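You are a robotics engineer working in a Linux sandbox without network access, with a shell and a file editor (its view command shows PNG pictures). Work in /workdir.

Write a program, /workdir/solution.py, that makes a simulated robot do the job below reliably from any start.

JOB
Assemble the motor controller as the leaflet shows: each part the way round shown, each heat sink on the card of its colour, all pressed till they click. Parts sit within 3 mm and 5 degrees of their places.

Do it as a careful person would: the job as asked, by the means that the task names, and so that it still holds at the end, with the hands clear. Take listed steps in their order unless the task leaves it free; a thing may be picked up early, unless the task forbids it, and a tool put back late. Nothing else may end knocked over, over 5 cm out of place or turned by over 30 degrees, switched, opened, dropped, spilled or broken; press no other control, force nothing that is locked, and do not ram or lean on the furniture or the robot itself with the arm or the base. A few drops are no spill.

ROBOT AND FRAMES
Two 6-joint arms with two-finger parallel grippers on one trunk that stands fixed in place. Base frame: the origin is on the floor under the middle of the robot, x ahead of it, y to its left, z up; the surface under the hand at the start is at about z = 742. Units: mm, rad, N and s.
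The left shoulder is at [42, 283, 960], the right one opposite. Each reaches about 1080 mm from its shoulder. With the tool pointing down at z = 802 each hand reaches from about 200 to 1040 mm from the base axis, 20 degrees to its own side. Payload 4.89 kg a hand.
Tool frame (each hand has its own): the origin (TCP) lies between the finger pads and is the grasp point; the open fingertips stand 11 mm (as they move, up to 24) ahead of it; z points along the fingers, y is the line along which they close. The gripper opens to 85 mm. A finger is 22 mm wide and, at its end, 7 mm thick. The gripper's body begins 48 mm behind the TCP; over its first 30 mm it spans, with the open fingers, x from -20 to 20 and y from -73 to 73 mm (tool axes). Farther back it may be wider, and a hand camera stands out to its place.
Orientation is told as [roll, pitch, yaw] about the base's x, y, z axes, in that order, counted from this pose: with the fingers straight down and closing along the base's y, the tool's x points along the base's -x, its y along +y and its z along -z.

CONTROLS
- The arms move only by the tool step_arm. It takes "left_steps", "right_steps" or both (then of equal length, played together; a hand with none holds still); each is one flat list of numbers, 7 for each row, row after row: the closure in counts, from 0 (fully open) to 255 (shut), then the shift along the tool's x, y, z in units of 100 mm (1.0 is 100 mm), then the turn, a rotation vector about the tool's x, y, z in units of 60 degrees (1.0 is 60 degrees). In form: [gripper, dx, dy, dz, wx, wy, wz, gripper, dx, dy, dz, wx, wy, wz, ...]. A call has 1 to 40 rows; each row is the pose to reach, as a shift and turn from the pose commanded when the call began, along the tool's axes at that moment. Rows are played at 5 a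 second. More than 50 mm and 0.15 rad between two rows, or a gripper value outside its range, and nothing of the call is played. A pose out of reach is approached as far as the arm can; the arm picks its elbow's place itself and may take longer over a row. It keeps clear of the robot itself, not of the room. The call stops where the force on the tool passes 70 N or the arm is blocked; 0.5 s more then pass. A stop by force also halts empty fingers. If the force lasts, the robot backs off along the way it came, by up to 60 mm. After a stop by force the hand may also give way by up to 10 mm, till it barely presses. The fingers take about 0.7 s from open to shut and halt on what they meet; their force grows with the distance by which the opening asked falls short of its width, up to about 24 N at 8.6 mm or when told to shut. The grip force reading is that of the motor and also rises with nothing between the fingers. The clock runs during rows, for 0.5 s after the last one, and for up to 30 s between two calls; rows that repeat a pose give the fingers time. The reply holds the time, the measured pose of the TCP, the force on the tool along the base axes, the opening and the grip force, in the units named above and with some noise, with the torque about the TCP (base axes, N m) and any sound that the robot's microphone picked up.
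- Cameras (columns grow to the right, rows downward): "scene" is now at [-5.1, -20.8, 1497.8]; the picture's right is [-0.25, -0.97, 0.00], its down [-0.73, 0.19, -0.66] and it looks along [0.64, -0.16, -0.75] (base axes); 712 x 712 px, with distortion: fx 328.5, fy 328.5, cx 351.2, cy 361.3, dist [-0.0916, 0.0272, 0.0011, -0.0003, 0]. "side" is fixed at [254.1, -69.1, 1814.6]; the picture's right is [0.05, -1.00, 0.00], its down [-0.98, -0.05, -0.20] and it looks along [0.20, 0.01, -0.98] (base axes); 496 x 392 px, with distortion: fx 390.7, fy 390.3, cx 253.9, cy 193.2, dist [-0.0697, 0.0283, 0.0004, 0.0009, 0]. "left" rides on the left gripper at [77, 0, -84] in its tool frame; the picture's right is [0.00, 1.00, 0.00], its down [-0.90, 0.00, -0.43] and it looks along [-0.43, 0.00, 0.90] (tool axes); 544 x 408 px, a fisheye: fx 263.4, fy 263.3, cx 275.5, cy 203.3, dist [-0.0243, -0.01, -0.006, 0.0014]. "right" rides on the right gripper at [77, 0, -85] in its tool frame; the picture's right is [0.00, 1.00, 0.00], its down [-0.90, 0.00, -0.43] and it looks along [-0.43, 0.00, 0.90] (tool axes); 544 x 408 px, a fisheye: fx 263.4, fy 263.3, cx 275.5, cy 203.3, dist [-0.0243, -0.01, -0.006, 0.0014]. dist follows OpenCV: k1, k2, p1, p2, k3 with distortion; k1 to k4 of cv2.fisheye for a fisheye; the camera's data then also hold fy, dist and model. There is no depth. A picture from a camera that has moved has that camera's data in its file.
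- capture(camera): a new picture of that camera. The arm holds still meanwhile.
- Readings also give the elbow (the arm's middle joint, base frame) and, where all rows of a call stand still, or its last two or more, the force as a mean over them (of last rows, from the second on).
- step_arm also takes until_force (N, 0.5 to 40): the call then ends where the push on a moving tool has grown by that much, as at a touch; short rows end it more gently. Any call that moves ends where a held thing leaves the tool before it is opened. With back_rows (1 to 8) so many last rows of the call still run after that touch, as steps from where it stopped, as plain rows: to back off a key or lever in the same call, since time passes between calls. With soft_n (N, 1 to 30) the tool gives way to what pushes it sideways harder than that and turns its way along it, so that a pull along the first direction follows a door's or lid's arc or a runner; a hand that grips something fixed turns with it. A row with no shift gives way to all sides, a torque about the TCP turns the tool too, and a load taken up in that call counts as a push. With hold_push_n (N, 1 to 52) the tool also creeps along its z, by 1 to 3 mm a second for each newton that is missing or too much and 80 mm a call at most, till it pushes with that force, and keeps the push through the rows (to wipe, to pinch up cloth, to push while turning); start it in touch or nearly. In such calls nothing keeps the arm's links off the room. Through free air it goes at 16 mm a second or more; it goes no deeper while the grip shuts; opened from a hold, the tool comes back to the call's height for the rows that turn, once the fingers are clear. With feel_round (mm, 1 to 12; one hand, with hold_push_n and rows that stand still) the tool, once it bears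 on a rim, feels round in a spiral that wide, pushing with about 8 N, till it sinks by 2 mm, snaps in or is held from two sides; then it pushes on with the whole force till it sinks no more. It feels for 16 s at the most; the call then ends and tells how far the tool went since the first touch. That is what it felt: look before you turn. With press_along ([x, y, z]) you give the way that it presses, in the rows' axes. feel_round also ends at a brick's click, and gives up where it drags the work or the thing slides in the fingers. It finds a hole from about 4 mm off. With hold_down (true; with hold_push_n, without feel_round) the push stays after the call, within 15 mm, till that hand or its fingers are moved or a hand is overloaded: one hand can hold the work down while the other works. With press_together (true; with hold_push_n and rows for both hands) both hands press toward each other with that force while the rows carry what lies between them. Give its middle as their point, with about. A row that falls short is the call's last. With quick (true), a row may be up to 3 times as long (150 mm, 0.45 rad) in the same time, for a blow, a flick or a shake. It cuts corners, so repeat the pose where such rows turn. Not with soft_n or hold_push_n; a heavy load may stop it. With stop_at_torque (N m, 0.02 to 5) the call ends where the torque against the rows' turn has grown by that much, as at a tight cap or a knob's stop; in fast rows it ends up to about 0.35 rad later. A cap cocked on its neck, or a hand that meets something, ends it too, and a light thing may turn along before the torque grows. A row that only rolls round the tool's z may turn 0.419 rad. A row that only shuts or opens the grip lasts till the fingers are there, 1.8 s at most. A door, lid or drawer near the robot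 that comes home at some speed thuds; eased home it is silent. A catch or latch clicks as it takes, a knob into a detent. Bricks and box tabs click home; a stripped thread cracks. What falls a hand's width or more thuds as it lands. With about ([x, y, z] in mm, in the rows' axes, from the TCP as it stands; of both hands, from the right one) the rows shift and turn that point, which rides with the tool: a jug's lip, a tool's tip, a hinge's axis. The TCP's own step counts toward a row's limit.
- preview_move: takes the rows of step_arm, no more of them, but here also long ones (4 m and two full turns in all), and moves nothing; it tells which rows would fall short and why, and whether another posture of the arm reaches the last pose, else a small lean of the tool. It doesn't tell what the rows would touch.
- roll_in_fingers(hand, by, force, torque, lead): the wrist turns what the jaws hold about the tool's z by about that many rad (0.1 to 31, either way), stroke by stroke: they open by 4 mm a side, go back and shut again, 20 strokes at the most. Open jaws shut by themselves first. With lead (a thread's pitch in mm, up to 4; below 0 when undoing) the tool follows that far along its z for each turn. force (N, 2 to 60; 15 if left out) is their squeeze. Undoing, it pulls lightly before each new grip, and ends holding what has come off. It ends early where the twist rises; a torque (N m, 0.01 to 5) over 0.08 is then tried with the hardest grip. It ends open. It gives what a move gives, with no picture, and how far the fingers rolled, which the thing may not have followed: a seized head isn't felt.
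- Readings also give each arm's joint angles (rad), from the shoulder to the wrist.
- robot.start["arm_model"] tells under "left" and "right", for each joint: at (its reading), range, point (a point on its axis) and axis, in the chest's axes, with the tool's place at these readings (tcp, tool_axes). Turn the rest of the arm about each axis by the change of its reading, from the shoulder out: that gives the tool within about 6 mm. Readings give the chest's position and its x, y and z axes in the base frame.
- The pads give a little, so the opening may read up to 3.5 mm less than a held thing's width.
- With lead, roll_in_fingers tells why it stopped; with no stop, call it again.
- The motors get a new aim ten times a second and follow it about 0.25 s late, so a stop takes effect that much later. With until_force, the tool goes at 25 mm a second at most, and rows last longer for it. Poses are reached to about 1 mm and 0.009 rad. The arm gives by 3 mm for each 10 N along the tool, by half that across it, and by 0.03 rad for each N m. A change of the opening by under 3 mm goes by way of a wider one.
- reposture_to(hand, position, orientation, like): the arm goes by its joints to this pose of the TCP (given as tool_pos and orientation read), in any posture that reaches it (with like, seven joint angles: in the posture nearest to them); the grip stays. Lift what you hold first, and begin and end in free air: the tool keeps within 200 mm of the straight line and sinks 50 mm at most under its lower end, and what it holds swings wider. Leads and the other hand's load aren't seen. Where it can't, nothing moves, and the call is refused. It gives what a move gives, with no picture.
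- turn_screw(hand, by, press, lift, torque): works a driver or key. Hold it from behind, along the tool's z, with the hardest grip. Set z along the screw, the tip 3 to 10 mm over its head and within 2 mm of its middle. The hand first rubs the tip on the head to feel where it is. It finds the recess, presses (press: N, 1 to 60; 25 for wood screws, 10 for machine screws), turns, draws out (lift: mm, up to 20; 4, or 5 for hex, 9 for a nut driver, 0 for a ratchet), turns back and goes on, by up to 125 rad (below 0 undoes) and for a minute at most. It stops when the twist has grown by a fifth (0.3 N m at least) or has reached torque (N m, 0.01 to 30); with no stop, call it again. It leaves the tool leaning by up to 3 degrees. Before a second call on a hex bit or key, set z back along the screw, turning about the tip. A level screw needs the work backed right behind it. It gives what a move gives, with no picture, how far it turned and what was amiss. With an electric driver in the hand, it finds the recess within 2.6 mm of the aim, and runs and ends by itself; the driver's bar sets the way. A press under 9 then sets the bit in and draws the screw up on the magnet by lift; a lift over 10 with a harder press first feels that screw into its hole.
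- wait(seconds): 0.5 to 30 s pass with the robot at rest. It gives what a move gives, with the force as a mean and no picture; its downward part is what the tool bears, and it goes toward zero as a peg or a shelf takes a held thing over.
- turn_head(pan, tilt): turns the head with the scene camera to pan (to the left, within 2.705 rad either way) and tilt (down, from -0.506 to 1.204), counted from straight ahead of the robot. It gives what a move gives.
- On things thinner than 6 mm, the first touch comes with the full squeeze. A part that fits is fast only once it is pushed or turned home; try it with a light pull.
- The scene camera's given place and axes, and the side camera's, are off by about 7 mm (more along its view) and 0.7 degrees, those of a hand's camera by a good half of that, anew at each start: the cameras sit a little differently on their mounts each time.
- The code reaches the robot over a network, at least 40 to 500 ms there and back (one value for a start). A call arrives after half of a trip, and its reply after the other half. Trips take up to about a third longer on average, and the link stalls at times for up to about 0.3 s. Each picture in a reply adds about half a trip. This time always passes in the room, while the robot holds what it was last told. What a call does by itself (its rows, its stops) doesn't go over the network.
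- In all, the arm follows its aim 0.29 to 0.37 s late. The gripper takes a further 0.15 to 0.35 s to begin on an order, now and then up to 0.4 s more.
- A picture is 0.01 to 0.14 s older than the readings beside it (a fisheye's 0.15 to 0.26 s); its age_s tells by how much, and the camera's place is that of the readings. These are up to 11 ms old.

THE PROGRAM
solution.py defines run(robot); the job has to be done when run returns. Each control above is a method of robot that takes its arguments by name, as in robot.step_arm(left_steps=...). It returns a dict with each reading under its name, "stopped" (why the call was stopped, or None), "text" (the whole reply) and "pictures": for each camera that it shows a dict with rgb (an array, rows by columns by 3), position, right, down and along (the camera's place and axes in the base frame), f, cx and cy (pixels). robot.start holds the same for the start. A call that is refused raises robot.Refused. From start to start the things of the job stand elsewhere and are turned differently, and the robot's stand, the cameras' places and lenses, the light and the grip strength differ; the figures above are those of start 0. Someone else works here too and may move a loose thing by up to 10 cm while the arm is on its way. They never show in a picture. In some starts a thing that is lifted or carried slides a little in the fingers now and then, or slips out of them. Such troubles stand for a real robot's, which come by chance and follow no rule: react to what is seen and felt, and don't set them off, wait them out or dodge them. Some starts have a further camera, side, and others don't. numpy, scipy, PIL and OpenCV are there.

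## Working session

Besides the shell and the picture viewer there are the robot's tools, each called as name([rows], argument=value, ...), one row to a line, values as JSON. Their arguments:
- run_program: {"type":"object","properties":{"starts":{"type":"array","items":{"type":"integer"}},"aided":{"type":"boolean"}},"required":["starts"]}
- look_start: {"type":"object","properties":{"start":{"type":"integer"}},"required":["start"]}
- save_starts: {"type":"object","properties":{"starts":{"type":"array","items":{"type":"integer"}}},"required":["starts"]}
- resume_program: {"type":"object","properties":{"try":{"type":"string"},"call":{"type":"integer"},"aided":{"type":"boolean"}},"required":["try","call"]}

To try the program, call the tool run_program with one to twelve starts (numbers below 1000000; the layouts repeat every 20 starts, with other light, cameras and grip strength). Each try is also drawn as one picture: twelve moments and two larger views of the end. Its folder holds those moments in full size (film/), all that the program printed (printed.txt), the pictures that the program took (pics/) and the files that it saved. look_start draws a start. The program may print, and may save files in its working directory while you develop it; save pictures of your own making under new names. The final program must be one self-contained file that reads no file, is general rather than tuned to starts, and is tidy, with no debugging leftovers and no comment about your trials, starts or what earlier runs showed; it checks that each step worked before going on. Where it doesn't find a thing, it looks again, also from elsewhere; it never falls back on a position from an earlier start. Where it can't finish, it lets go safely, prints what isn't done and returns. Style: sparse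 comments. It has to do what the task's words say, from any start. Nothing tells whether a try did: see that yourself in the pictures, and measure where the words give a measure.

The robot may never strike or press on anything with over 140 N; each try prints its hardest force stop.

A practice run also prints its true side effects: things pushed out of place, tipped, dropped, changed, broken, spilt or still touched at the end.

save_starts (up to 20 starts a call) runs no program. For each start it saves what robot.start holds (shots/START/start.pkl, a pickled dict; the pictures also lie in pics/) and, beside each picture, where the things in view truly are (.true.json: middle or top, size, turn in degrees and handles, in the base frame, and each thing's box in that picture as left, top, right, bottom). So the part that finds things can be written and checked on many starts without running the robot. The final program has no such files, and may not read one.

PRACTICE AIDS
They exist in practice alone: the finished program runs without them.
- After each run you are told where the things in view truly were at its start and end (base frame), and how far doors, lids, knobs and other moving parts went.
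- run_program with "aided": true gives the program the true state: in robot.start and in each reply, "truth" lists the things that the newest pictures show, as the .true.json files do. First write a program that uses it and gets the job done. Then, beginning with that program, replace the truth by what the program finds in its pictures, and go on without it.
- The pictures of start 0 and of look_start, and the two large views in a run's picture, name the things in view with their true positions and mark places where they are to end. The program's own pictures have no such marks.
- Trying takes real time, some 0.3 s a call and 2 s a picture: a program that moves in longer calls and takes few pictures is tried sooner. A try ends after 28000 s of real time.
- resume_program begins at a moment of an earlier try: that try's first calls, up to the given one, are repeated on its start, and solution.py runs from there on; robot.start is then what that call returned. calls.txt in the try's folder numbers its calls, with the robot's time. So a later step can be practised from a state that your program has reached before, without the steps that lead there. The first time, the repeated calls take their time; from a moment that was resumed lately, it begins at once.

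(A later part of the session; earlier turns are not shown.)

```bash
cd /workdir && cat src/g_job.py devlog.py dv.py tv.sh mk.sh
```

```text
SURVEY_STANCES = [(yaw, pitch, 150) for yaw in range(0, 360, 45) for pitch in (5, 30)]
NEAR_STANCES = [(yaw, pitch, 105) for yaw in range(0, 360, 45) for pitch in (0, 25)]
CALIBRATION_STANCES = [(0, 38, 115), (90, 25, 140), (70, -10, 105), (0, 0, 100), (-60, 40, 95), (-90, 5, 140)]
PARKING = {"left": tool((400, 430, 1070)), "right": tool((380, -340, 1070))}
CARRY_HEIGHT = 64.0


class Job:
    def __init__(self, robot):
        self.robot, self.sounds = robot, []
        self.right, self.left = self.arms = [Arm(robot, side, self.sounds) for side in ("right", "left")]
        self.bench = None

    def travel(self, arm, room, goal, load=np.zeros((0, 3)), opening=None):
        """Go up, across and down to a tool pose, clear of all that is known."""
        width = arm.width if opening is None else opening
        points = np.vstack([gripper_points(width, 0)[0], load])

        def above(pose, extra):
            return raised(pose, max(room.table + CARRY_HEIGHT + extra - apply(pose, points)[:, 2].min(), 0))

        def tightest(stops):
            poses = [pose for a, b in zip(stops, stops[1:]) for pose in arm.path(a, b, 12)]
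            return room.clearance(arm, np.array(stops[:1] + poses), width, 0, load).min()

        routes = []
        for extra in (0, 50, 130):
            start, end = above(arm.aim, extra), above(goal, extra)
            hub = shift(*(0.25 * (start[:3, 3] + end[:3, 3]) + (220, 0.2 * arm.base[1], 0.5 * end[2, 3] + 20)))
            turned = [hub @ frame(pose[:3, :3]) for pose in (start, end)]
            routes += [[start, end], [start, hub @ tool((0, 0, 0), heading(start @ frame(TOOL_DOWN))), end], [start, *turned, end]]
        limit = min(4, *(tightest([stop]) - 1 for stop in (above(arm.aim, 0), above(goal, 0))))
        route = next((stops for stops in routes if tightest(stops) >= limit), None)
        if route is None:
            raise Trouble("no clear way")
        if route[0][2, 3] > arm.aim[2, 3] + 1 and not arm.move(route[0], settle=1):
            raise Trouble(f"stopped on the way: {arm.stopped}")
        for stops in (route[1:], [goal])[:1 + (route[-1][2, 3] > goal[2, 3] + 0.5)]:
            if not arm.move(*stops, opening=opening):
                raise Trouble(f"stopped on the way: {arm.stopped}")

    def use(self, arm):
        """Make way for an arm, and see to it that its camera's place is known."""
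        other = self.left if arm is self.right else self.right
        if not other.parked:
            self.travel(other, Room(self.bench), PARKING[other.side])
        other.parked, arm.parked = True, False
        if not arm.calibrated:
            self.calibrate(arm)

    def best_view(self, arm, room, interest, stances):
        """The reachable view that shows most of what is of interest, and how much that is."""
        interest = cv2.resize(np.float32(interest), None, fx=0.1, fy=0.1, interpolation=cv2.INTER_AREA)
        places = self.bench.cells[5::10, 5::10] + room.table * UP
        nearby = level_grid((-400, -400), (401, 401), 0, 20.0)
        best = 0, None
        for yaw, pitch, height in stances:
            view = tool((0, 0, height), yaw, pitch)
            picture = arm.view(arm.first_view[0], view, 30)
            shown = cv2.erode(np.uint8(Bench.shows_well(picture, nearby)), np.ones((3, 3), np.uint8))
            shown = shown * np.exp(1 - np.linalg.norm(nearby - picture.eye, axis=2) / 300)
            gain = cv2.filter2D(interest, -1, np.float32(shown), borderType=cv2.BORDER_CONSTANT)
            gain *= (1 + 0.1 * view[:3, 0] @ arm.aim[:3, 0]) / (1 + np.linalg.norm(places - arm.aim[:3, 3], axis=2) / 3000)
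            better = gain > best[0] + 0.01
            poses = np.tile(view, (better.sum(), 1, 1))
            poses[:, :3, 3] += places[better]
            gain = gain[better] * (room.clearance(arm, poses, 30) > 8)
            if gain.max(initial=0) > best[0]:
                best = gain.max(), poses[gain.argmax()]
        return best

    def calibrate(self, arm):
        """Look at the board from all sides, to find where exactly it and the arm's camera are."""
        bench, pictures = self.bench, []
        room = Room(bench)
        on_board = (np.abs(apply(inv(bench.board), bench.cells)[..., :2]) < (120, 75)).all(2)
        for yaw, pitch, height in CALIBRATION_STANCES:
            gain, view = self.best_view(arm, room, on_board, [(yaw + turn, pitch, height) for turn in (0, -20, 20)])
            if gain > 15:
                self.travel(arm, room, view, opening=30)
                pictures.append(arm.picture())
        known = any(other.calibrated for other in self.arms)
        if len(pictures) < 3:
            raise Trouble(f"the {arm.side} hand cannot see enough of the board")
        sigma = (0.2, 0.2, 0.2, 1e-3, 1e-3, 1e-3) if known else (10, 10, 2, 1e-3, 1e-3, 0.05)
        board, mount, quality = calibrate(pictures, bench.board, arm.mount, sigma)
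        if quality < 0.5:
            raise Trouble("the pictures of the board do not agree")
        arm.mount, arm.calibrated = mount, True
        if not known:
            self.bench = Bench(board)
            self.bench.mark_bare(balance(arm.view(*arm.first_view)))
        for picture in pictures:
            self.bench.take_in(picture)

    def find_board(self):
        for arm in self.arms:
            picture = balance(arm.view(*arm.first_view))
            board = spot_board(picture, TABLE_Z)
            if board is not None:
                self.bench = Bench(board)
                for each in self.arms:
                    self.bench.mark_bare(balance(each.view(*each.first_view)))
                return
        raise Trouble("the board is not in sight")

    def explore(self, arm, interest, stances, least, thorough=False):
        """Take one more look; gives False if no view is worth it."""
        room = Room(self.bench)
        gain, view = self.best_view(arm, room, interest, stances)
        if gain < least:
            return False
        if arm.parked or not arm.calibrated:
            self.use(arm)
            return self.explore(arm, interest, stances, least, thorough) or True
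        self.travel(arm, room, view, opening=30)
        self.bench.take_in(arm.picture(), thorough=thorough)
        return True

    def candidates(self, kind):
        def trust(part):
            return part.fit - max(np.linalg.norm(part.middle - self.bench.board[:3, 3]) - 420, 0) / 600

        return sorted((part for part in self.bench.loose if part.kind is kind and trust(part) > 0.5), key=trust, reverse=True)

    def search(self, names, thorough=False):
        """Look over the table until these parts are all in sight or no new view is left."""
        bench = self.bench
        near_bare = cv2.dilate(np.uint8(bench.bare), np.ones((101, 101), np.uint8)) > 0
        area = bench.around(bench.board[:3, 3], 480) & near_bare
        for arm in self.arms:
            for _ in range(14):
                sure = [part.kind.name for name in set(names) for part in self.candidates(KINDS[name]) if part.fit > 0.6]
                if all(sure.count(name) >= names.count(name) for name in names):
                    return
                if not self.explore(arm, area & ~bench.searched, SURVEY_STANCES, 10, thorough):
                    break

    def locate(self, kind):
        for thorough in (False, True):
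            self.search([kind.name], thorough)
            if self.candidates(kind):
                return self.candidates(kind)
            self.bench.searched[:] = False
        raise Trouble(f"no {kind.name} is in sight")

    def plan_for(self, part, foot, reluctance):
        planner = Planner(self.bench, part, foot, self.arms)
        return planner.choose(reluctance), planner.room

    def approach(self, kind, foot, reluctance):
        """Find a part and a grip on it, and hover over it with a close look taken; gives the part, plan and room."""
        bench = self.bench
        for part in self.locate(kind):
            plan, room = self.plan_for(part, foot, reluctance)
            if plan:
                break
        else:
            part = self.candidates(kind)[0]
            unknown = bench.around(part.middle, 170) & ~bench.bare
            if not any(self.explore(arm, unknown, NEAR_STANCES + SURVEY_STANCES, 0.5) for arm in self.arms):
                raise Trouble(f"the {kind.name} is out of reach")
            raise Trouble(f"no room to grip the {kind.name}")
        for _ in range(4):
            arm = plan.arm
            self.use(arm)
            look = plan.look if room.clearance(arm, plan.look[None], plan.width, 8)[0] > 2 else raised(plan.pick, 55)
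            self.travel(arm, room, look, opening=max(plan.width + 16, 45))
            bench.take_in(arm.picture(), part.middle)
            near = [p for p in self.candidates(kind) if p.fit > 0.55 and np.linalg.norm(p.middle - part.middle) < 120]
            if not near:
                raise Trouble(f"the {kind.name} is not where it was seen")
            part = min(near, key=lambda p: np.linalg.norm(p.middle - part.middle))
            plan, room = self.plan_for(part, foot, reluctance)
            if not plan:
                raise Trouble(f"no room to grip the {kind.name}")
            if plan.arm is arm and part.distance < 230 and np.allclose(part.eye, (arm.pose @ arm.mount)[:3, 3]):
                return part, plan, room
        raise Trouble(f"no clear look at the {kind.name}")

    def pick(self, part, plan, room):
        """Grip the part and lift it; gives its pose in the tool frame."""
        arm, kind = plan.arm, part.kind
        spare = room.clearance(arm, plan.pick[None], plan.width, PLAY)[0]
        self.travel(arm, room, raised(plan.pick, 36), opening=plan.width + 2 * (PLAY + min(spare - 1, 4.5)))
        arm.reach(raised(plan.pick, 36))
        arm.aim = arm.pose
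        arm.move(plan.pick, settle=1, until_force=5)
        if arm.pose[2, 3] > plan.pick[2, 3] + 1.5:
            arm.move(raised(arm.aim, 45))
            raise Trouble(f"a finger met something over the {kind.name}")
        arm.grip(0)
        held = inv(arm.pose) @ part.pose
        self.bench.take_away(part)
        if abs(arm.width - plan.width + 1) > 2.5:
            arm.grip(arm.width + 8)
            arm.move(raised(arm.aim, 50))
            self.look_about(arm, part.middle)
            raise Trouble(f"the fingers missed the {kind.name}")
        return squared(kind, held)

    def look_about(self, arm, place):
        bench = self.bench
        room = Room(bench)
        view = self.best_view(arm, room, bench.around(place, 70), NEAR_STANCES)[1]
        if view is not None:
            self.travel(arm, room, view, opening=30)
        bench.searched &= ~bench.around(place, 150)
        bench.take_in(arm.picture(), place)

    def carry(self, arm, room, kind, held, goal):
        """Bring the held part to a pose."""
        self.travel(arm, room, goal @ inv(held), apply(held, kind.shape.corners))
        if arm.width < 4:
            raise Trouble(f"the {kind.name} slipped out")

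    def check_grip(self, picture, kind, held):
        """The held part's pose in the tool frame as the picture shows it."""
        pose = refine([picture], kind.shape, picture.tool @ held, (1.5, 0.5, 0.8, 0.01, 0.04, 0.01), picture.tool, (4, 3, 2, 1.5))[0]
        return inv(picture.tool) @ pose

    def set_down(self, arm, room, kind, held, goal):
        self.carry(arm, room, kind, held, raised(goal, 12))
        arm.move(raised(goal, -3) @ inv(held), until_force=2, step=2.5, settle=0)
        pose = arm.pose @ held
        arm.grip(arm.width + 10)
        arm.move(raised(arm.aim, 55))
        self.look_about(arm, apply(pose, kind.shape.centre))

    def insert(self, arm, room, kind, held, foot, goal):
        """Fit the held part; gives whether it clicked."""
        bench = self.bench
        turn = min(kind.turns, key=lambda t: angle(inv(goal) @ bench.board @ spin("z", t)))
        place = shift(*foot) @ (frame(bench.board[:3, :3].T @ goal[:3, :3]) if kind.round else spin("z", turn))
        self.carry(arm, room, kind, held, raised(bench.board @ place, kind.depth + 10))
        for _ in range(3):
            picture = arm.picture()
            held = self.check_grip(picture, kind, held)
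            picture.blinds.append((kind.shape, arm.pose @ held))
            board = refine([picture], bench.assembly(foot, 75), bench.board, (1.5, 1.5, 0.3, 0.002, 0.002, 0.004), reaches=(3, 2, 1.5))[0]
            seated = board @ place @ inv(held)
            arm.reach(raised(seated, kind.depth + 3))
            heard = len(self.sounds)
            arm.aim = arm.pose
            arm.move(raised(seated, -2), until_force=4, step=3, settle=0)
            for force in (14, 20):
                if clicked(self.sounds[heard:]):
                    break
                feel = {"feel_round": 1.5 if kind.name == "processor" else 3} if arm.pose[2, 3] > seated[2, 3] + kind.depth - 2.5 else {}
                arm.play([arm.aim] * (3 if feel else 6), hold_push_n=force, press_along=list(map(float, -arm.aim[2, :3])), **feel)
            if clicked(self.sounds[heard:]) or arm.pose[2, 3] < seated[2, 3] + 0.4 * kind.depth:
                break
            arm.move(raised(seated, kind.depth + 10))
        else:
            raise Trouble(f"the {kind.name} does not go in")
        arm.grip(arm.width + 2 * PLAY + 0.2)
        arm.move(raised(arm.aim, 30), settle=1)
        return clicked(self.sounds[heard:])

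    def press_home(self, arm, kind, foot):
        """Press on a part in its seat with the shut fingertips; gives whether it clicked."""
        bench = self.bench
        top = bench.board @ shift(*foot) @ shift(0, 0, kind.top)
        poses = np.array([top @ tool((0, 0, fingertip(0)), yaw) for yaw in (0, 180)])
        room = Room(bench)
        pose = poses[(np.minimum(room.clearance(arm, poses, 0), 3) + poses[:, :3, 0] @ arm.aim[:3, 0]).argmax()]
        self.travel(arm, room, raised(pose, 14), opening=0)
        heard = len(self.sounds)
        arm.move(raised(pose, -3), until_force=6, step=3, settle=0)
        for force in (20, 35):
            if not clicked(self.sounds[heard:]):
                arm.play([arm.aim] * 6, hold_push_n=force)
        arm.move(raised(arm.aim, 30), settle=1)
        return clicked(self.sounds[heard:])

    def fit(self, kind, foot):
        """Fetch a part and click it into its seat."""
        moves, trouble = 0, None
        for _ in range(10):
            arm = None
            try:
                part, plan, room = self.approach(kind, foot, 0.4 * (1 + moves))
                held, arm = self.pick(part, plan, room), plan.arm
                if not plan.direct:
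                    moves += 1
                    self.set_down(arm, room, kind, held, plan.goal)
                elif self.insert(arm, room, kind, held, foot, plan.goal) or self.press_home(arm, kind, foot):
                    self.bench.fitted.append((kind, foot))
                    return
                else:
                    self.bench.fitted.append((kind, foot))
                    print("NO CLICK", kind.name)
                    return
            except Trouble as why:
                trouble = why
                print("TROUBLE", why)
                if arm:
                    self.bench.upset.add(kind)
                if arm and arm.opening == 0 and arm.width > 4:
                    spot = next(Planner(self.bench, part, foot, [arm]).clear_spots())
                    goal = shift(*(spot[:2, 3] - part.middle[:2])) @ part.pose
                    self.set_down(arm, room, kind, held, goal)
                elif arm:
                    self.look_about(arm, arm.pose[:3, 3])
        print("GAVE UP", kind.name, trouble)

    def work(self):
        self.find_board()
        self.use(self.right)
        self.search([name for name, _ in STEPS])
        for name, foot in STEPS:
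            self.fit(KINDS[name], foot)
        self.travel(self.right, Room(self.bench), PARKING["right"])


def clicked(sounds):
    text = " ".join(sounds)
    return text.rfind("snap") > text.rfind("pop")


def squared(kind, held):
    """Where a part comes to lie in the tool frame once the pads have shut on it."""
    middle = (kind.hold_low + kind.hold_high) / 2
    across = max((s * held[:3, axis] for axis in (0, 1) for s in (-1, 1)), key=lambda v: v[1])
    turn = np.eye(3) if kind.round else Rotation.align_vectors([(0, 1, 0)], [across])[0].as_matrix()
    return frame(turn @ held[:3, :3], apply(held, middle) * (1, 0, 1)) @ shift(*-middle)


def run(robot):
    Job(robot).work()


import resource, pickle, time, traceback, sys
np.set_printoptions(precision=1,suppress=True,linewidth=200)
LOG=[]; TAG=['']; EV=[]; JOB=[]; OUT=open('trace.txt','w'); NOW=[0]; NC=[0]
def tr(*a): print('%4.0f #%d'%(NOW[0],NC[0]),*a,file=OUT,flush=True)
_print=print
def print(*a,**k):
    if 'file' not in k: tr('>>',*a)
    _print(*a,**k)
def short(t):
    t=str(t or '').split('hand): ')[-1].split('; the commanded')[0]
    return 'touch' if 'changed by as much' in t else t[:90]
class Spy:
    def __init__(s,r): s.r=r; s.start=r.start; s.Refused=r.Refused
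    def __getattr__(s,n):
        def f(**k):
            NC[0]+=1; rep=getattr(s.r,n)(**k); NOW[0]=rep.get('time',NOW[0])
            if n=='capture':
                d=rep['pictures'][k['camera']]; arm=JOB[0].right if k['camera']=='right' else JOB[0].left
                st=[f.name for f in traceback.extract_stack()]
                LOG.append(dict(tag=st[-3],part=TAG[0],hand=k['camera'],pic={a:b for a,b in d.items() if a!='truth'},tool=arm.pose,width=arm.width,mount=arm.mount,truth=rep.get('truth'),call=NC[0],board=JOB[0].bench.board,fitted=[(kk.name,f) for kk,f in JOB[0].bench.fitted]))
                tr('pic',len(LOG)-1,st[-3],k['camera'])
            elif n=='step_arm':
                h='left' if 'left_steps' in k else 'right'; o=' '.join('%s=%s'%(a[:4],b) for a,b in k.items() if 'steps' not in a and a!='press_along')
                if o or rep.get('stopped') or rep.get('heard'):
                    tr('  ',o,np.array(rep[h+'_tool_pos']),'F',np.array(rep[h+'_wrist_force']),'w',rep[h+'_width'],rep.get('heard') or '',short(rep.get('stopped')),[v for a,v in rep.items() if 'first touch' in a] or '')
            return rep
        return f
def wrapm(cls,name,before=None,after=None):
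    f=getattr(cls,name)
    def g(*a,**k):
        if before: before(*a,**k)
        r=f(*a,**k)
        if after: after(r,*a,**k)
        return r
    setattr(cls,name,g)
def lean(T): return np.degrees(np.arccos(np.clip(-T[2,2],-1,1)))
def six(T): return np.r_[T[:3,3],np.degrees(rotvec(T))]
def _fit(job,kind,foot): TAG[0]=kind.name; tr('=====',kind.name,foot,'cpu %.0f'%time.process_time(),resource.getrusage(0).ru_maxrss>>10)
wrapm(Job,'fit',_fit,lambda *a: dump())
wrapm(Job,'plan_for',None,lambda r,job,part,*a: tr('plan',part.middle,'fit %.2f d %.0f up %.2f yaw %.0f'%(part.fit,part.distance,part.pose[2,2],heading(part.pose)),r[0] and '%s %s sc %.2f w %.0f lean %.0f/%.0f tip %s'%(r[0].arm.side,'direct' if r[0].direct else 'table %s'%r[0].goal[:2,3],r[0].score,r[0].width,lean(r[0].pick),lean(r[0].goal@inv(part.pose)@r[0].pick),apply(inv(part.pose)@r[0].pick,[0,0,fingertip(r[0].width)]))))
def _cg(r,job,pic,kind,held,*a):
    LOG[-1].update(held0=held,held=r if isinstance(r,np.ndarray) else None)
    if isinstance(r,np.ndarray): tr('  grip moved',apply(r,kind.shape.centre)-apply(held,kind.shape.centre),np.degrees(rotvec(r@inv(held))))
wrapm(Job,'check_grip',None,_cg)
wrapm(Job,'search',None,lambda r,job,names,*a: len(names)>1 and tr('loose',[(p.kind.name,*map(int,p.middle[:2]),round(float(p.fit),2)) for p in job.bench.loose]))
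_cal=calibrate
def calibrate(*a):
    r=_cal(*a); tr('cal',len(a[0]),six(r[0]),six(inv(CAMERA_MOUNT)@r[1]),'q %.2f'%r[2]); return r
def _reach(r,arm,pose): tr('  reach',pose[:3,3],'err',arm.pose[:3,3]-pose[:3,3],np.degrees(rotvec(arm.pose@inv(pose))))
wrapm(Arm,'reach',None,_reach)
wrapm(Job,'__init__',None,lambda r,job,*a: JOB.append(job))
def dump():
    b=JOB[0].bench
    pickle.dump((LOG,b and dict(board=b.board,bare=np.packbits(b.bare),loose=[(p.kind.name,p.pose,p.eye,p.fit,p.distance) for p in b.loose],fitted=[(k.name,f) for k,f in b.fitted])),open('log.pkl','wb'))
_run=run
def run(robot):
    try: _run(Spy(robot))
    except Exception: tr(traceback.format_exc()); _print(traceback.format_exc()[-700:])
    finally: tr('end cpu %.0f'%time.process_time()); dump()
import glob,pickle,sys,json,time
import numpy as np, cv2
np.set_printoptions(precision=2,suppress=True,linewidth=200)
for f in sorted(glob.glob('/workdir/src/[a-y]_*.py')): exec(compile(open(f).read(),f,'exec'))
def save(name,rgb): cv2.imwrite(name,np.ascontiguousarray(np.clip(rgb,0,255).astype(np.uint8)[...,::-1]))
def grid(ims,n):
    ims=list(ims)
    while len(ims)%n: ims.append(np.zeros_like(ims[0]))
    return np.vstack([np.hstack(ims[i:i+n]) for i in range(0,len(ims),n)])
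def reading(r,h): return frame(Rotation.from_euler('xyz',r[h+'_orientation']).as_matrix()@TOOL_DOWN,r[h+'_tool_pos'])
MOUNT=frame(Rotation.from_matrix(np.array([[0,1,0],[-.9026,0,-.4305],[-.4305,0,.9026]]).T).as_matrix(),[77,0,-85])
X0={'right':np.array([1.533,-3.507,5.814,-6.691e-3,-3.24e-3,-2.363e-3]),'left':np.array([-1.496,-0.52,1.836,3.219e-3,-0.553e-3,2.236e-3])}
def logpic(d,X=X0):
    h=d['hand']; return Picture(d['pic'],reading(d['last'],h)@MOUNT@twist(X[h]))
def overlay(pic,shape,pose,half=30,n=400,P=None,ground=None,up=None):
    P=apply(pose,shape.centre) if P is None else P
    d=unit(P-pic.eye); up=-pic.pose[:3,1]*-1 if up is None else up
    ex=unit(np.cross(d,up)); ey=np.cross(d,ex); s=2*half/n
    j,i=np.meshgrid(np.arange(n)-(n-1)/2,np.arange(n)-(n-1)/2)
    im=np.clip(pic.sample(pic.project(P+s*(j[...,None]*ex+i[...,None]*ey))),0,255).astype(np.uint8).copy()
    if shape is not None:
        q=apply(pose,shape.outline(pic,pose,ground)[0])-pic.eye
        q=q/(q@d)[:,None]*np.linalg.norm(P-pic.eye)
        for a,b in zip(q@ex/s+(n-1)/2,q@ey/s+(n-1)/2): cv2.circle(im,(int(a*16),int(b*16)),14,(255,0,255) if im[int(np.clip(b,0,n-1)),int(np.clip(a,0,n-1)),1]>120 else (255,255,0),-1,cv2.LINE_AA,4)
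    return im
NM={'green terminal block':'green terminal','orange terminal block':'orange terminal','black relay':'relay','processor module':'processor'}
def nm(n): return NM.get(n,n.replace(' driver','').replace(' blade',''))
def frompkl(d,mount=None):
    p=balance(Picture(d['pic'],d['tool']@(d['mount'] if mount is None else mount))); p.tool=d['tool']; p.blinds=[(gripper_shape(d['width']),d['tool'])]; p.tag=d['tag']; return p
import resource
def rss(): return resource.getrusage(resource.RUSAGE_SELF).ru_maxrss//1024
class Rb:
    def __init__(s,n): s.start=pickle.load(open(f'shots/{n%20}/start.pkl','rb'))
def load(run):
    LOG,X=pickle.load(open(f'runs/{run}/log.pkl','rb'))
    last={d['hand']:d['mount'] for d in LOG}
    for d in LOG: d['mount']=last[d['hand']]
    return LOG,X
def bench_of(X):
    b=Bench(X['board']); b.bare=np.unpackbits(X['bare'])[:b.bare.size].reshape(b.bare.shape)>0
    for n,pose,eye,fit,dist in X['loose']:
        p=Sighting.__new__(Sighting); p.kind,p.pose,p.eye,p.fit,p.distance=KINDS[n],pose,eye,fit,dist; p.middle=apply(pose,p.kind.shape.centre); b.loose.append(p)
    b.fitted=[(KINDS[n],f) for n,f in X['fitted']]
    return b
class Fake(Rb):
    class Refused(Exception): pass
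    def __init__(s,n,verbose=True):
        Rb.__init__(s,n); s.rep={k:v for k,v in s.start.items() if k!='pictures'}; s.T={h:reading(s.start,h) for h in ('left','right')}; s.verbose=verbose
    def step_arm(s,**k):
        h='left' if 'left_steps' in k else 'right'; r=np.reshape(k[h+'_steps'],(-1,7))[-1]
        T=s.T[h]=s.T[h]@twist(np.r_[r[1:4]*100,r[4:]*np.radians(60)])
        s.rep[h+'_tool_pos']=T[:3,3]; s.rep[h+'_orientation']=Rotation.from_matrix(T[:3,:3]@TOOL_DOWN).as_euler('xyz'); s.rep[h+'_width']=85.1-r[0]/3
        if s.verbose: print(h,len(k[h+'_steps'])//7,T[:3,3],np.degrees(s.rep[h+'_orientation']),rss())
        return dict(s.rep)
    def capture(s,camera): raise SystemExit
    def put(s,arm,T): s.T[arm.side]=arm.aim=arm.pose=T
# tv.sh run from-pattern lines
grep -v "  reach\|unti=5.*[^h]$" runs/$1/trace.txt | grep -A${3:-30} -m1 "$2" | sed 's/  */ /g; s/it sank and bears again, or is held from two sides/sank/' | cut -c1-${4:-170}
cd /workdir; cat src/[a-y]_*.py devlog.py > solution.py; python -m pyflakes solution.py 2>/dev/null | head
```

```bash
cd /workdir && ls runs runs/012_start10 runs/012_start10/pics | head -60; cat runs/012_start10/trace.txt | grep -v "  reach" | sed 's/  */ /g' | cut -c1-200 | head -120
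```

```text
runs:
002_start0
003_start0
004_start0
005_start0
006_start0
007_start0
008_start0
009_start0
010_start1
010_start10
010_start19
010_start6
011_start1
011_start10
012_start0
012_start1
012_start10

runs/012_start10:
calls.txt
film
film.png
log.pkl
pics
printed.txt
solution.py
trace.txt

runs/012_start10/pics:
000_left.json
000_left.png
000_right.json
000_right.png
000_scene.json
000_scene.png
000_side.json
000_side.png
004_right.json
004_right.png
007_right.json
007_right.png
009_right.json
009_right.png
012_right.json
012_right.png
014_right.json
014_right.png
017_right.json
017_right.png
020_right.json
020_right.png
023_right.json
023_right.png
026_right.json
026_right.png
029_right.json
029_right.png
032_right.json
032_right.png
 10 #3 pic 0 calibrate right
 16 #5 pic 1 calibrate right
 19 #7 pic 2 calibrate right
 22 #9 pic 3 calibrate right
 27 #11 pic 4 calibrate right
 30 #13 pic 5 calibrate right
 30 #13 cal 6 [ 565. -149.7 763.4 0. 0. -89.9] [ 0.8 1.9 -0. -0. 0.6 -0.1] q 0.79
 63 #15 pic 6 explore right
 76 #17 pic 7 explore right
 82 #19 pic 8 explore right
 91 #21 pic 9 explore right
 91 #21 loose [('relay', 401, -258, 0.89), ('green terminal', 454, -226, 0.84), ('green terminal', 500, -325, 0.88), ('knob', 387, -218, 0.87), ('knob', 450, -119, 0.88), ('red card', 714, -178, 0.92)
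 91 #21 ===== green terminal (-90, 58, 1) cpu 54 265
 91 #21 plan [ 500.7 -325.8 752.4] fit 0.88 d 236 up 1.00 yaw 70 right direct sc 1.81 w 22 lean 0/0 tip [-0. 0. 12.5]
 98 #23 pic 10 approach right
 98 #23 plan [ 500.4 -325.8 752.4] fit 0.85 d 201 up 1.00 yaw 69 right direct sc 1.83 w 22 lean 0/0 tip [-0. -0. 12.5]
 110 #27 unti=5 [ 501. -325.7 778.2] F [ 0.1 -0.3 -0.1] w 34.8 
 118 #32 pic 11 insert right
 118 #32 grip moved [-0.1 0.3 0.2] [ 0.1 0.8 -0. ]
 126 #36 unti=4 [623.4 -60.1 801.1] F [ 0.7 1.2 -1.7] w 21.9 snap touch 
 129 #38 ===== green terminal (-42, 58, 1) cpu 59 309
 129 #38 plan [ 774.6 -450.3 752.4] fit 0.87 d 305 up 1.00 yaw 55 right direct sc 1.21 w 22 lean 23/22 tip [-0. -5.9 15.9]
 133 #40 pic 12 approach right
 133 #40 plan [ 775.1 -451. 752.4] fit 0.89 d 195 up 1.00 yaw 58 right table [345.5 30.5] sc 3.38 w 22 lean 23/23 tip [-0. -3.1 7.1]
 151 #46 unti=5 [ 769.8 -447.7 769.8] F [ 0.3 0.7 -0.1] w 28.8 
 163 #51 unti=2 [339.6 29.8 769.9] F [ 0. -0.3 0.4] w 22.0 touch 
 171 #56 pic 13 look_about right
 171 #56 plan [ 454.1 -226. 752.4] fit 0.84 d 248 up 1.00 yaw 70 right direct sc 1.83 w 22 lean 0/0 tip [ 0. 0. 12.5]
 177 #58 pic 14 approach right
 177 #58 plan [ 453.5 -225.2 752.4] fit 0.85 d 202 up 1.00 yaw 71 right direct sc 1.83 w 22 lean 0/0 tip [-0. 0. 12.5]
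 190 #63 unti=5 [ 454. -224.6 777.9] F [ 0.7 -0.2 -0.4] w 35.1 
 198 #68 pic 15 insert right
 198 #68 grip moved [-0.2 0.3 0.3] [ 0.1 0.2 -0.1]
 204 #71 unti=4 [ 623.1 -107.9 800.8] F [ 3.4 1.4 -2.6] w 21.7 snap touch 
 207 #73 ===== green terminal (6, 58, 1) cpu 73 357
 207 #73 plan [346.1 29.8 752.4] fit 0.81 d 181 up 1.00 yaw 90 right direct sc 1.83 w 22 lean 0/0 tip [ 0. 0. 12.5]
 211 #75 pic 16 approach right
 211 #75 plan [346.1 29.8 752.4] fit 0.91 d 203 up 1.00 yaw 90 right direct sc 1.83 w 22 lean 0/0 tip [ 0. -0. 12.5]
 223 #79 unti=5 [344.9 29.7 777.5] F [0.2 0.6 0.1] w 34.7 
 231 #84 pic 17 insert right
 231 #84 grip moved [-0.3 0.3 0.1] [-0. 0.4 -0. ]
 235 #86 unti=4 [ 622. -155.6 806.3] F [-0.7 -1.4 -0.3] w 22.0 touch 
 238 #87 hold=14 feel=3 [ 621.9 -155.8 800.2] F [ 0.2 -1.4 0.8] w 22.0 snap it sank and bears again, or is held from two sides [[-0.2, -0.1, -0.8]]
 241 #89 ===== orange terminal (76, 58, 1) cpu 77 357
 241 #89 plan [381.5 -69.4 752.3] fit 0.74 d 225 up 1.00 yaw 175 right direct sc 1.80 w 13 lean 0/0 tip [ 0. -0. 12.5]
 245 #91 pic 18 approach right
 245 #91 plan [382.2 -69.1 752.4] fit 0.94 d 201 up 1.00 yaw -2 right direct sc 1.80 w 13 lean 0/0 tip [ 0. -0. 12.5]
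 256 #95 unti=5 [384.2 -68.3 778.9] F [-0.9 0.2 0.8] w 25.7 
 265 #100 pic 19 insert right
 265 #100 grip moved [ 0. 0.1 -0.1] [ 0.3 0.6 -0.1]
 273 #104 unti=4 [ 622.9 -227.7 802. ] F [ 0.1 -0.2 -2.4] w 12.8 snap touch 
 276 #106 ===== red card (-90, 12, 0.5) cpu 81 357
 276 #106 plan [ 714.3 -178.7 749.8] fit 0.92 d 282 up 1.00 yaw 20 right direct sc 1.82 w 34 lean 0/0 tip [0. 0. 4.3]
 279 #108 pic 20 approach right
 279 #108 plan [ 714.6 -179.8 749.8] fit 0.92 d 196 up 1.00 yaw 19 right direct sc 1.82 w 34 lean 0/0 tip [-0. 0. 4.3]
 295 #112 unti=5 [ 713. -180. 769.4] F [ 0.1 0. -1. ] w 46.6 
 308 #117 pic 21 insert right
 308 #117 grip moved [ 0.9 0.5 -1.3] [-0.1 -0.5 -0.1]
 313 #120 unti=4 [576. -60.3 798.3] F [-1.2 0.3 -2.4] w 34.1 touch 
 322 #121 hold=14 feel=3 [575.5 -60.4 793. ] F [-1.5 0. 0.7] w 34.1 snap it sank and bears again, or is held from two sides [[-0.4, -0.6, -4.8]]
 326 #123 ===== purple card (-42, 12, 0.5) cpu 90 357
 326 #123 plan [486.1 107.8 749.8] fit 0.86 d 243 up 1.00 yaw -80 right direct sc 1.56 w 34 lean 0/0 tip [0. 0. 7.3]
 330 #126 pic 22 approach right
 330 #126 plan [485.6 107.6 749.8] fit 0.82 d 199 up 1.00 yaw -78 right direct sc 1.56 w 34 lean 0/0 tip [ 0. -0. 7.3]
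 348 #131 unti=5 [487. 107.3 771.4] F [-0.8 0. -0.1] w 46.9 
 357 #136 pic 23 insert right
 357 #136 grip moved [ 0.1 0.4 -1.2] [-0.1 -0.6 0.2]
 361 #138 unti=4 [ 577.7 -107.4 800.8] F [ 0.2 -0.2 0.2] w 34.2 touch 
 368 #139 hold=14 feel=3 [ 577.9 -108.7 794.7] F [-0.6 1.1 -1.2] w 34.2 snap it sank and bears again, or is held from two sides [[0.1, -1.3, -4.9]]
 372 #141 ===== blue card (6, 12, 0.5) cpu 99 357
 372 #141 plan [727.7 17.9 749.8] fit 0.81 d 299 up 1.00 yaw -105 right direct sc 1.51 w 34 lean 0/0 tip [0. 0. 7.3]
 380 #144 pic 24 approach right
 380 #144 plan [727.8 19.4 749.8] fit 0.83 d 199 up 1.00 yaw -104 right direct sc 1.56 w 34 lean 0/0 tip [-0. 0. 7.3]
 396 #149 unti=5 [727.4 20.2 772.9] F [-0.3 0.4 0.1] w 46.9 
 404 #154 pic 25 insert right
 404 #154 grip moved [-0.7 -0.4 -0.8] [-0.4 -1.6 0.5]
 412 #158 unti=4 [ 576.1 -155.1 802.3] F [ 0. 0.2 -0.1] w 32.8 touch 
 419 #159 hold=14 feel=3 [ 575.7 -155.5 796.7] F [-0.3 -0.7 1.4] w 32.8 snap it sank and bears again, or is held from two sides [[-0.6, -0.7, -5.7]]
 423 #161 ===== red heat sink (-90, 13, 10.5) cpu 107 357
 423 #161 plan [557.5 74.5 749.8] fit 0.93 d 283 up 1.00 yaw 115 right direct sc 1.78 w 30 lean 0/0 tip [0. 0. 7.5]
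 426 #163 pic 26 approach right
 426 #163 plan [557.2 76.3 749.8] fit 0.93 d 199 up 1.00 yaw 122 right direct sc 1.78 w 30 lean 0/0 tip [0. 0. 7.5]
 440 #168 unti=5 [557. 76.9 772.2] F [0.1 0.3 0.2] w 42.4 
 448 #173 pic 27 insert right
 448 #173 grip moved [-0.1 0.3 -0.4] [ 0.1 -2. 0. ]
 455 #177 unti=4 [578.5 -60.2 808.5] F [-1.7 -0.1 0. ] w 30.1 touch 
 458 #178 hold=14 feel=3 [577.6 -59.8 805.8] F [-0.4 -0.2 -0.1] w 30.1 snap it sank and bears again, or is held from two sides [[-0.4, 0.3, -1.3]]
 461 #180 ===== purple heat sink (-42, 13, 10.5) cpu 111 357
 461 #180 plan [729.1 99.1 749.8] fit 0.95 d 339 up 1.00 yaw 100 right direct sc 1.74 w 30 lean 0/0 tip [0. 0. 8.5]
 464 #182 pic 28 approach right
 464 #182 plan [729.1 100. 749.8] fit 0.86 d 198 up 1.00 yaw 101 right direct sc 1.74 w 30 lean 0/0 tip [ 0. -0. 8.5]
 478 #187 unti=5 [729.2 98.9 772.8] F [0.3 0.9 0.3] w 42.9 
 488 #193 pic 29 look_about right
 488 #193 >> TROUBLE the fingers missed the purple heat sink
 488 #193 plan [677.6 113.9 749.8] fit 0.89 d 189 up 1.00 yaw 102 right direct sc 1.74 w 30 lean 0/0 tip [ 0. -0. 8.5]
 493 #195 pic 30 approach right
 493 #195 plan [678. 114.9 749.8] fit 0.85 d 201 up 1.00 yaw 104 right direct sc 1.69 w 30 lean 0/0 tip [ 0. -0. 8.5]
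 506 #199 unti=5 [678.2 115.2 773.3] F [-0.6 -0.1 -0.4] w 39.0 
 514 #204 pic 31 insert right
 514 #204 grip moved [0. 0.4 0.3] [ 0.2 -0.4 0. ]
 522 #208 unti=4 [ 578.1 -107.2 809.9] F [-1.6 0.4 -0.5] w 30.1 touch 
 524 #209 hold=14 feel=3 [ 578.1 -107.4 806.7] F [-0.9 0. 1. ] w 30.1 snap it sank and bears again, or is held from two sides [[-0.2, -0.3, -1.0]]
 527 #211 ===== blue heat sink (6, 13, 10.5) cpu 124 372
 527 #211 plan [619.5 45.5 749.8] fit 0.81 d 187 up 1.00 yaw 13 right direct sc 1.70 w 30 lean 0/0 tip [ 0. -0. 8.5]
 532 #213 pic 32 approach right
 532 #213 plan [620.1 45.8 749.8] fit 0.92 d 199 up 1.00 yaw 14 right direct sc 1.73 w 30 lean 0/0 tip [-0. -0. 8.5]
 546 #219 unti=5 [620.3 47.6 773. ] F [ 0.4 -0.2 0.8] w 42.8 
 556 #224 pic 33 insert right
 556 #224 grip moved [0.8 0.4 0. ] [ 0.1 -1.8 0.1]
 563 #228 unti=4 [ 577.4 -155.7 807.5] F [-1.5 0.5 -1.2] w 30.1 touch 
 565 #229 hold=14 feel=3 [ 577.1 -155.5 806.8] F [0. 0. 1.3] w 30.1 snap it sank and bears again, or is held from two sides [[-0.5, -0.2, -1.1]]
 569 #231 ===== relay (54, 20, 1) cpu 129 425
 569 #231 plan [ 644.5 -328.5 755.9] fit 0.87 d 246 up 1.00 yaw -140 right direct sc 1.92 w 22 lean 0/0 tip [ 0. 0. 13.]
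 572 #233 pic 34 approach right
 572 #233 plan [ 644.6 -327.9 755.8] fit 0.87 d 200 up 1.00 yaw -145 right direct sc 1.93 w 22 lean 0/0 tip [-0. -0. 13.]
 587 #239 unti=5 [ 645.6 -327.7 777.9] F [ 0.3 0.1 -0.8] w 34.8 
 595 #244 pic 35 insert right
 595 #244 grip moved [-0.6 -0.3 -0.1] [ 0.1 0.5 -0.1]
 602 #248 unti=4 [ 585.3 -203.8 806.4] F [ 1.2 -0.3 -0.9] w 22.2 touch 
 610 #249 hold=14 feel=3 [ 584.9 -205.1 801.5] F [ 0.7 -0.5 -1.2] w 22.2 snap it sank and bears again, or is held from two sides [[-0.5, -1.6, -4.8]]
```

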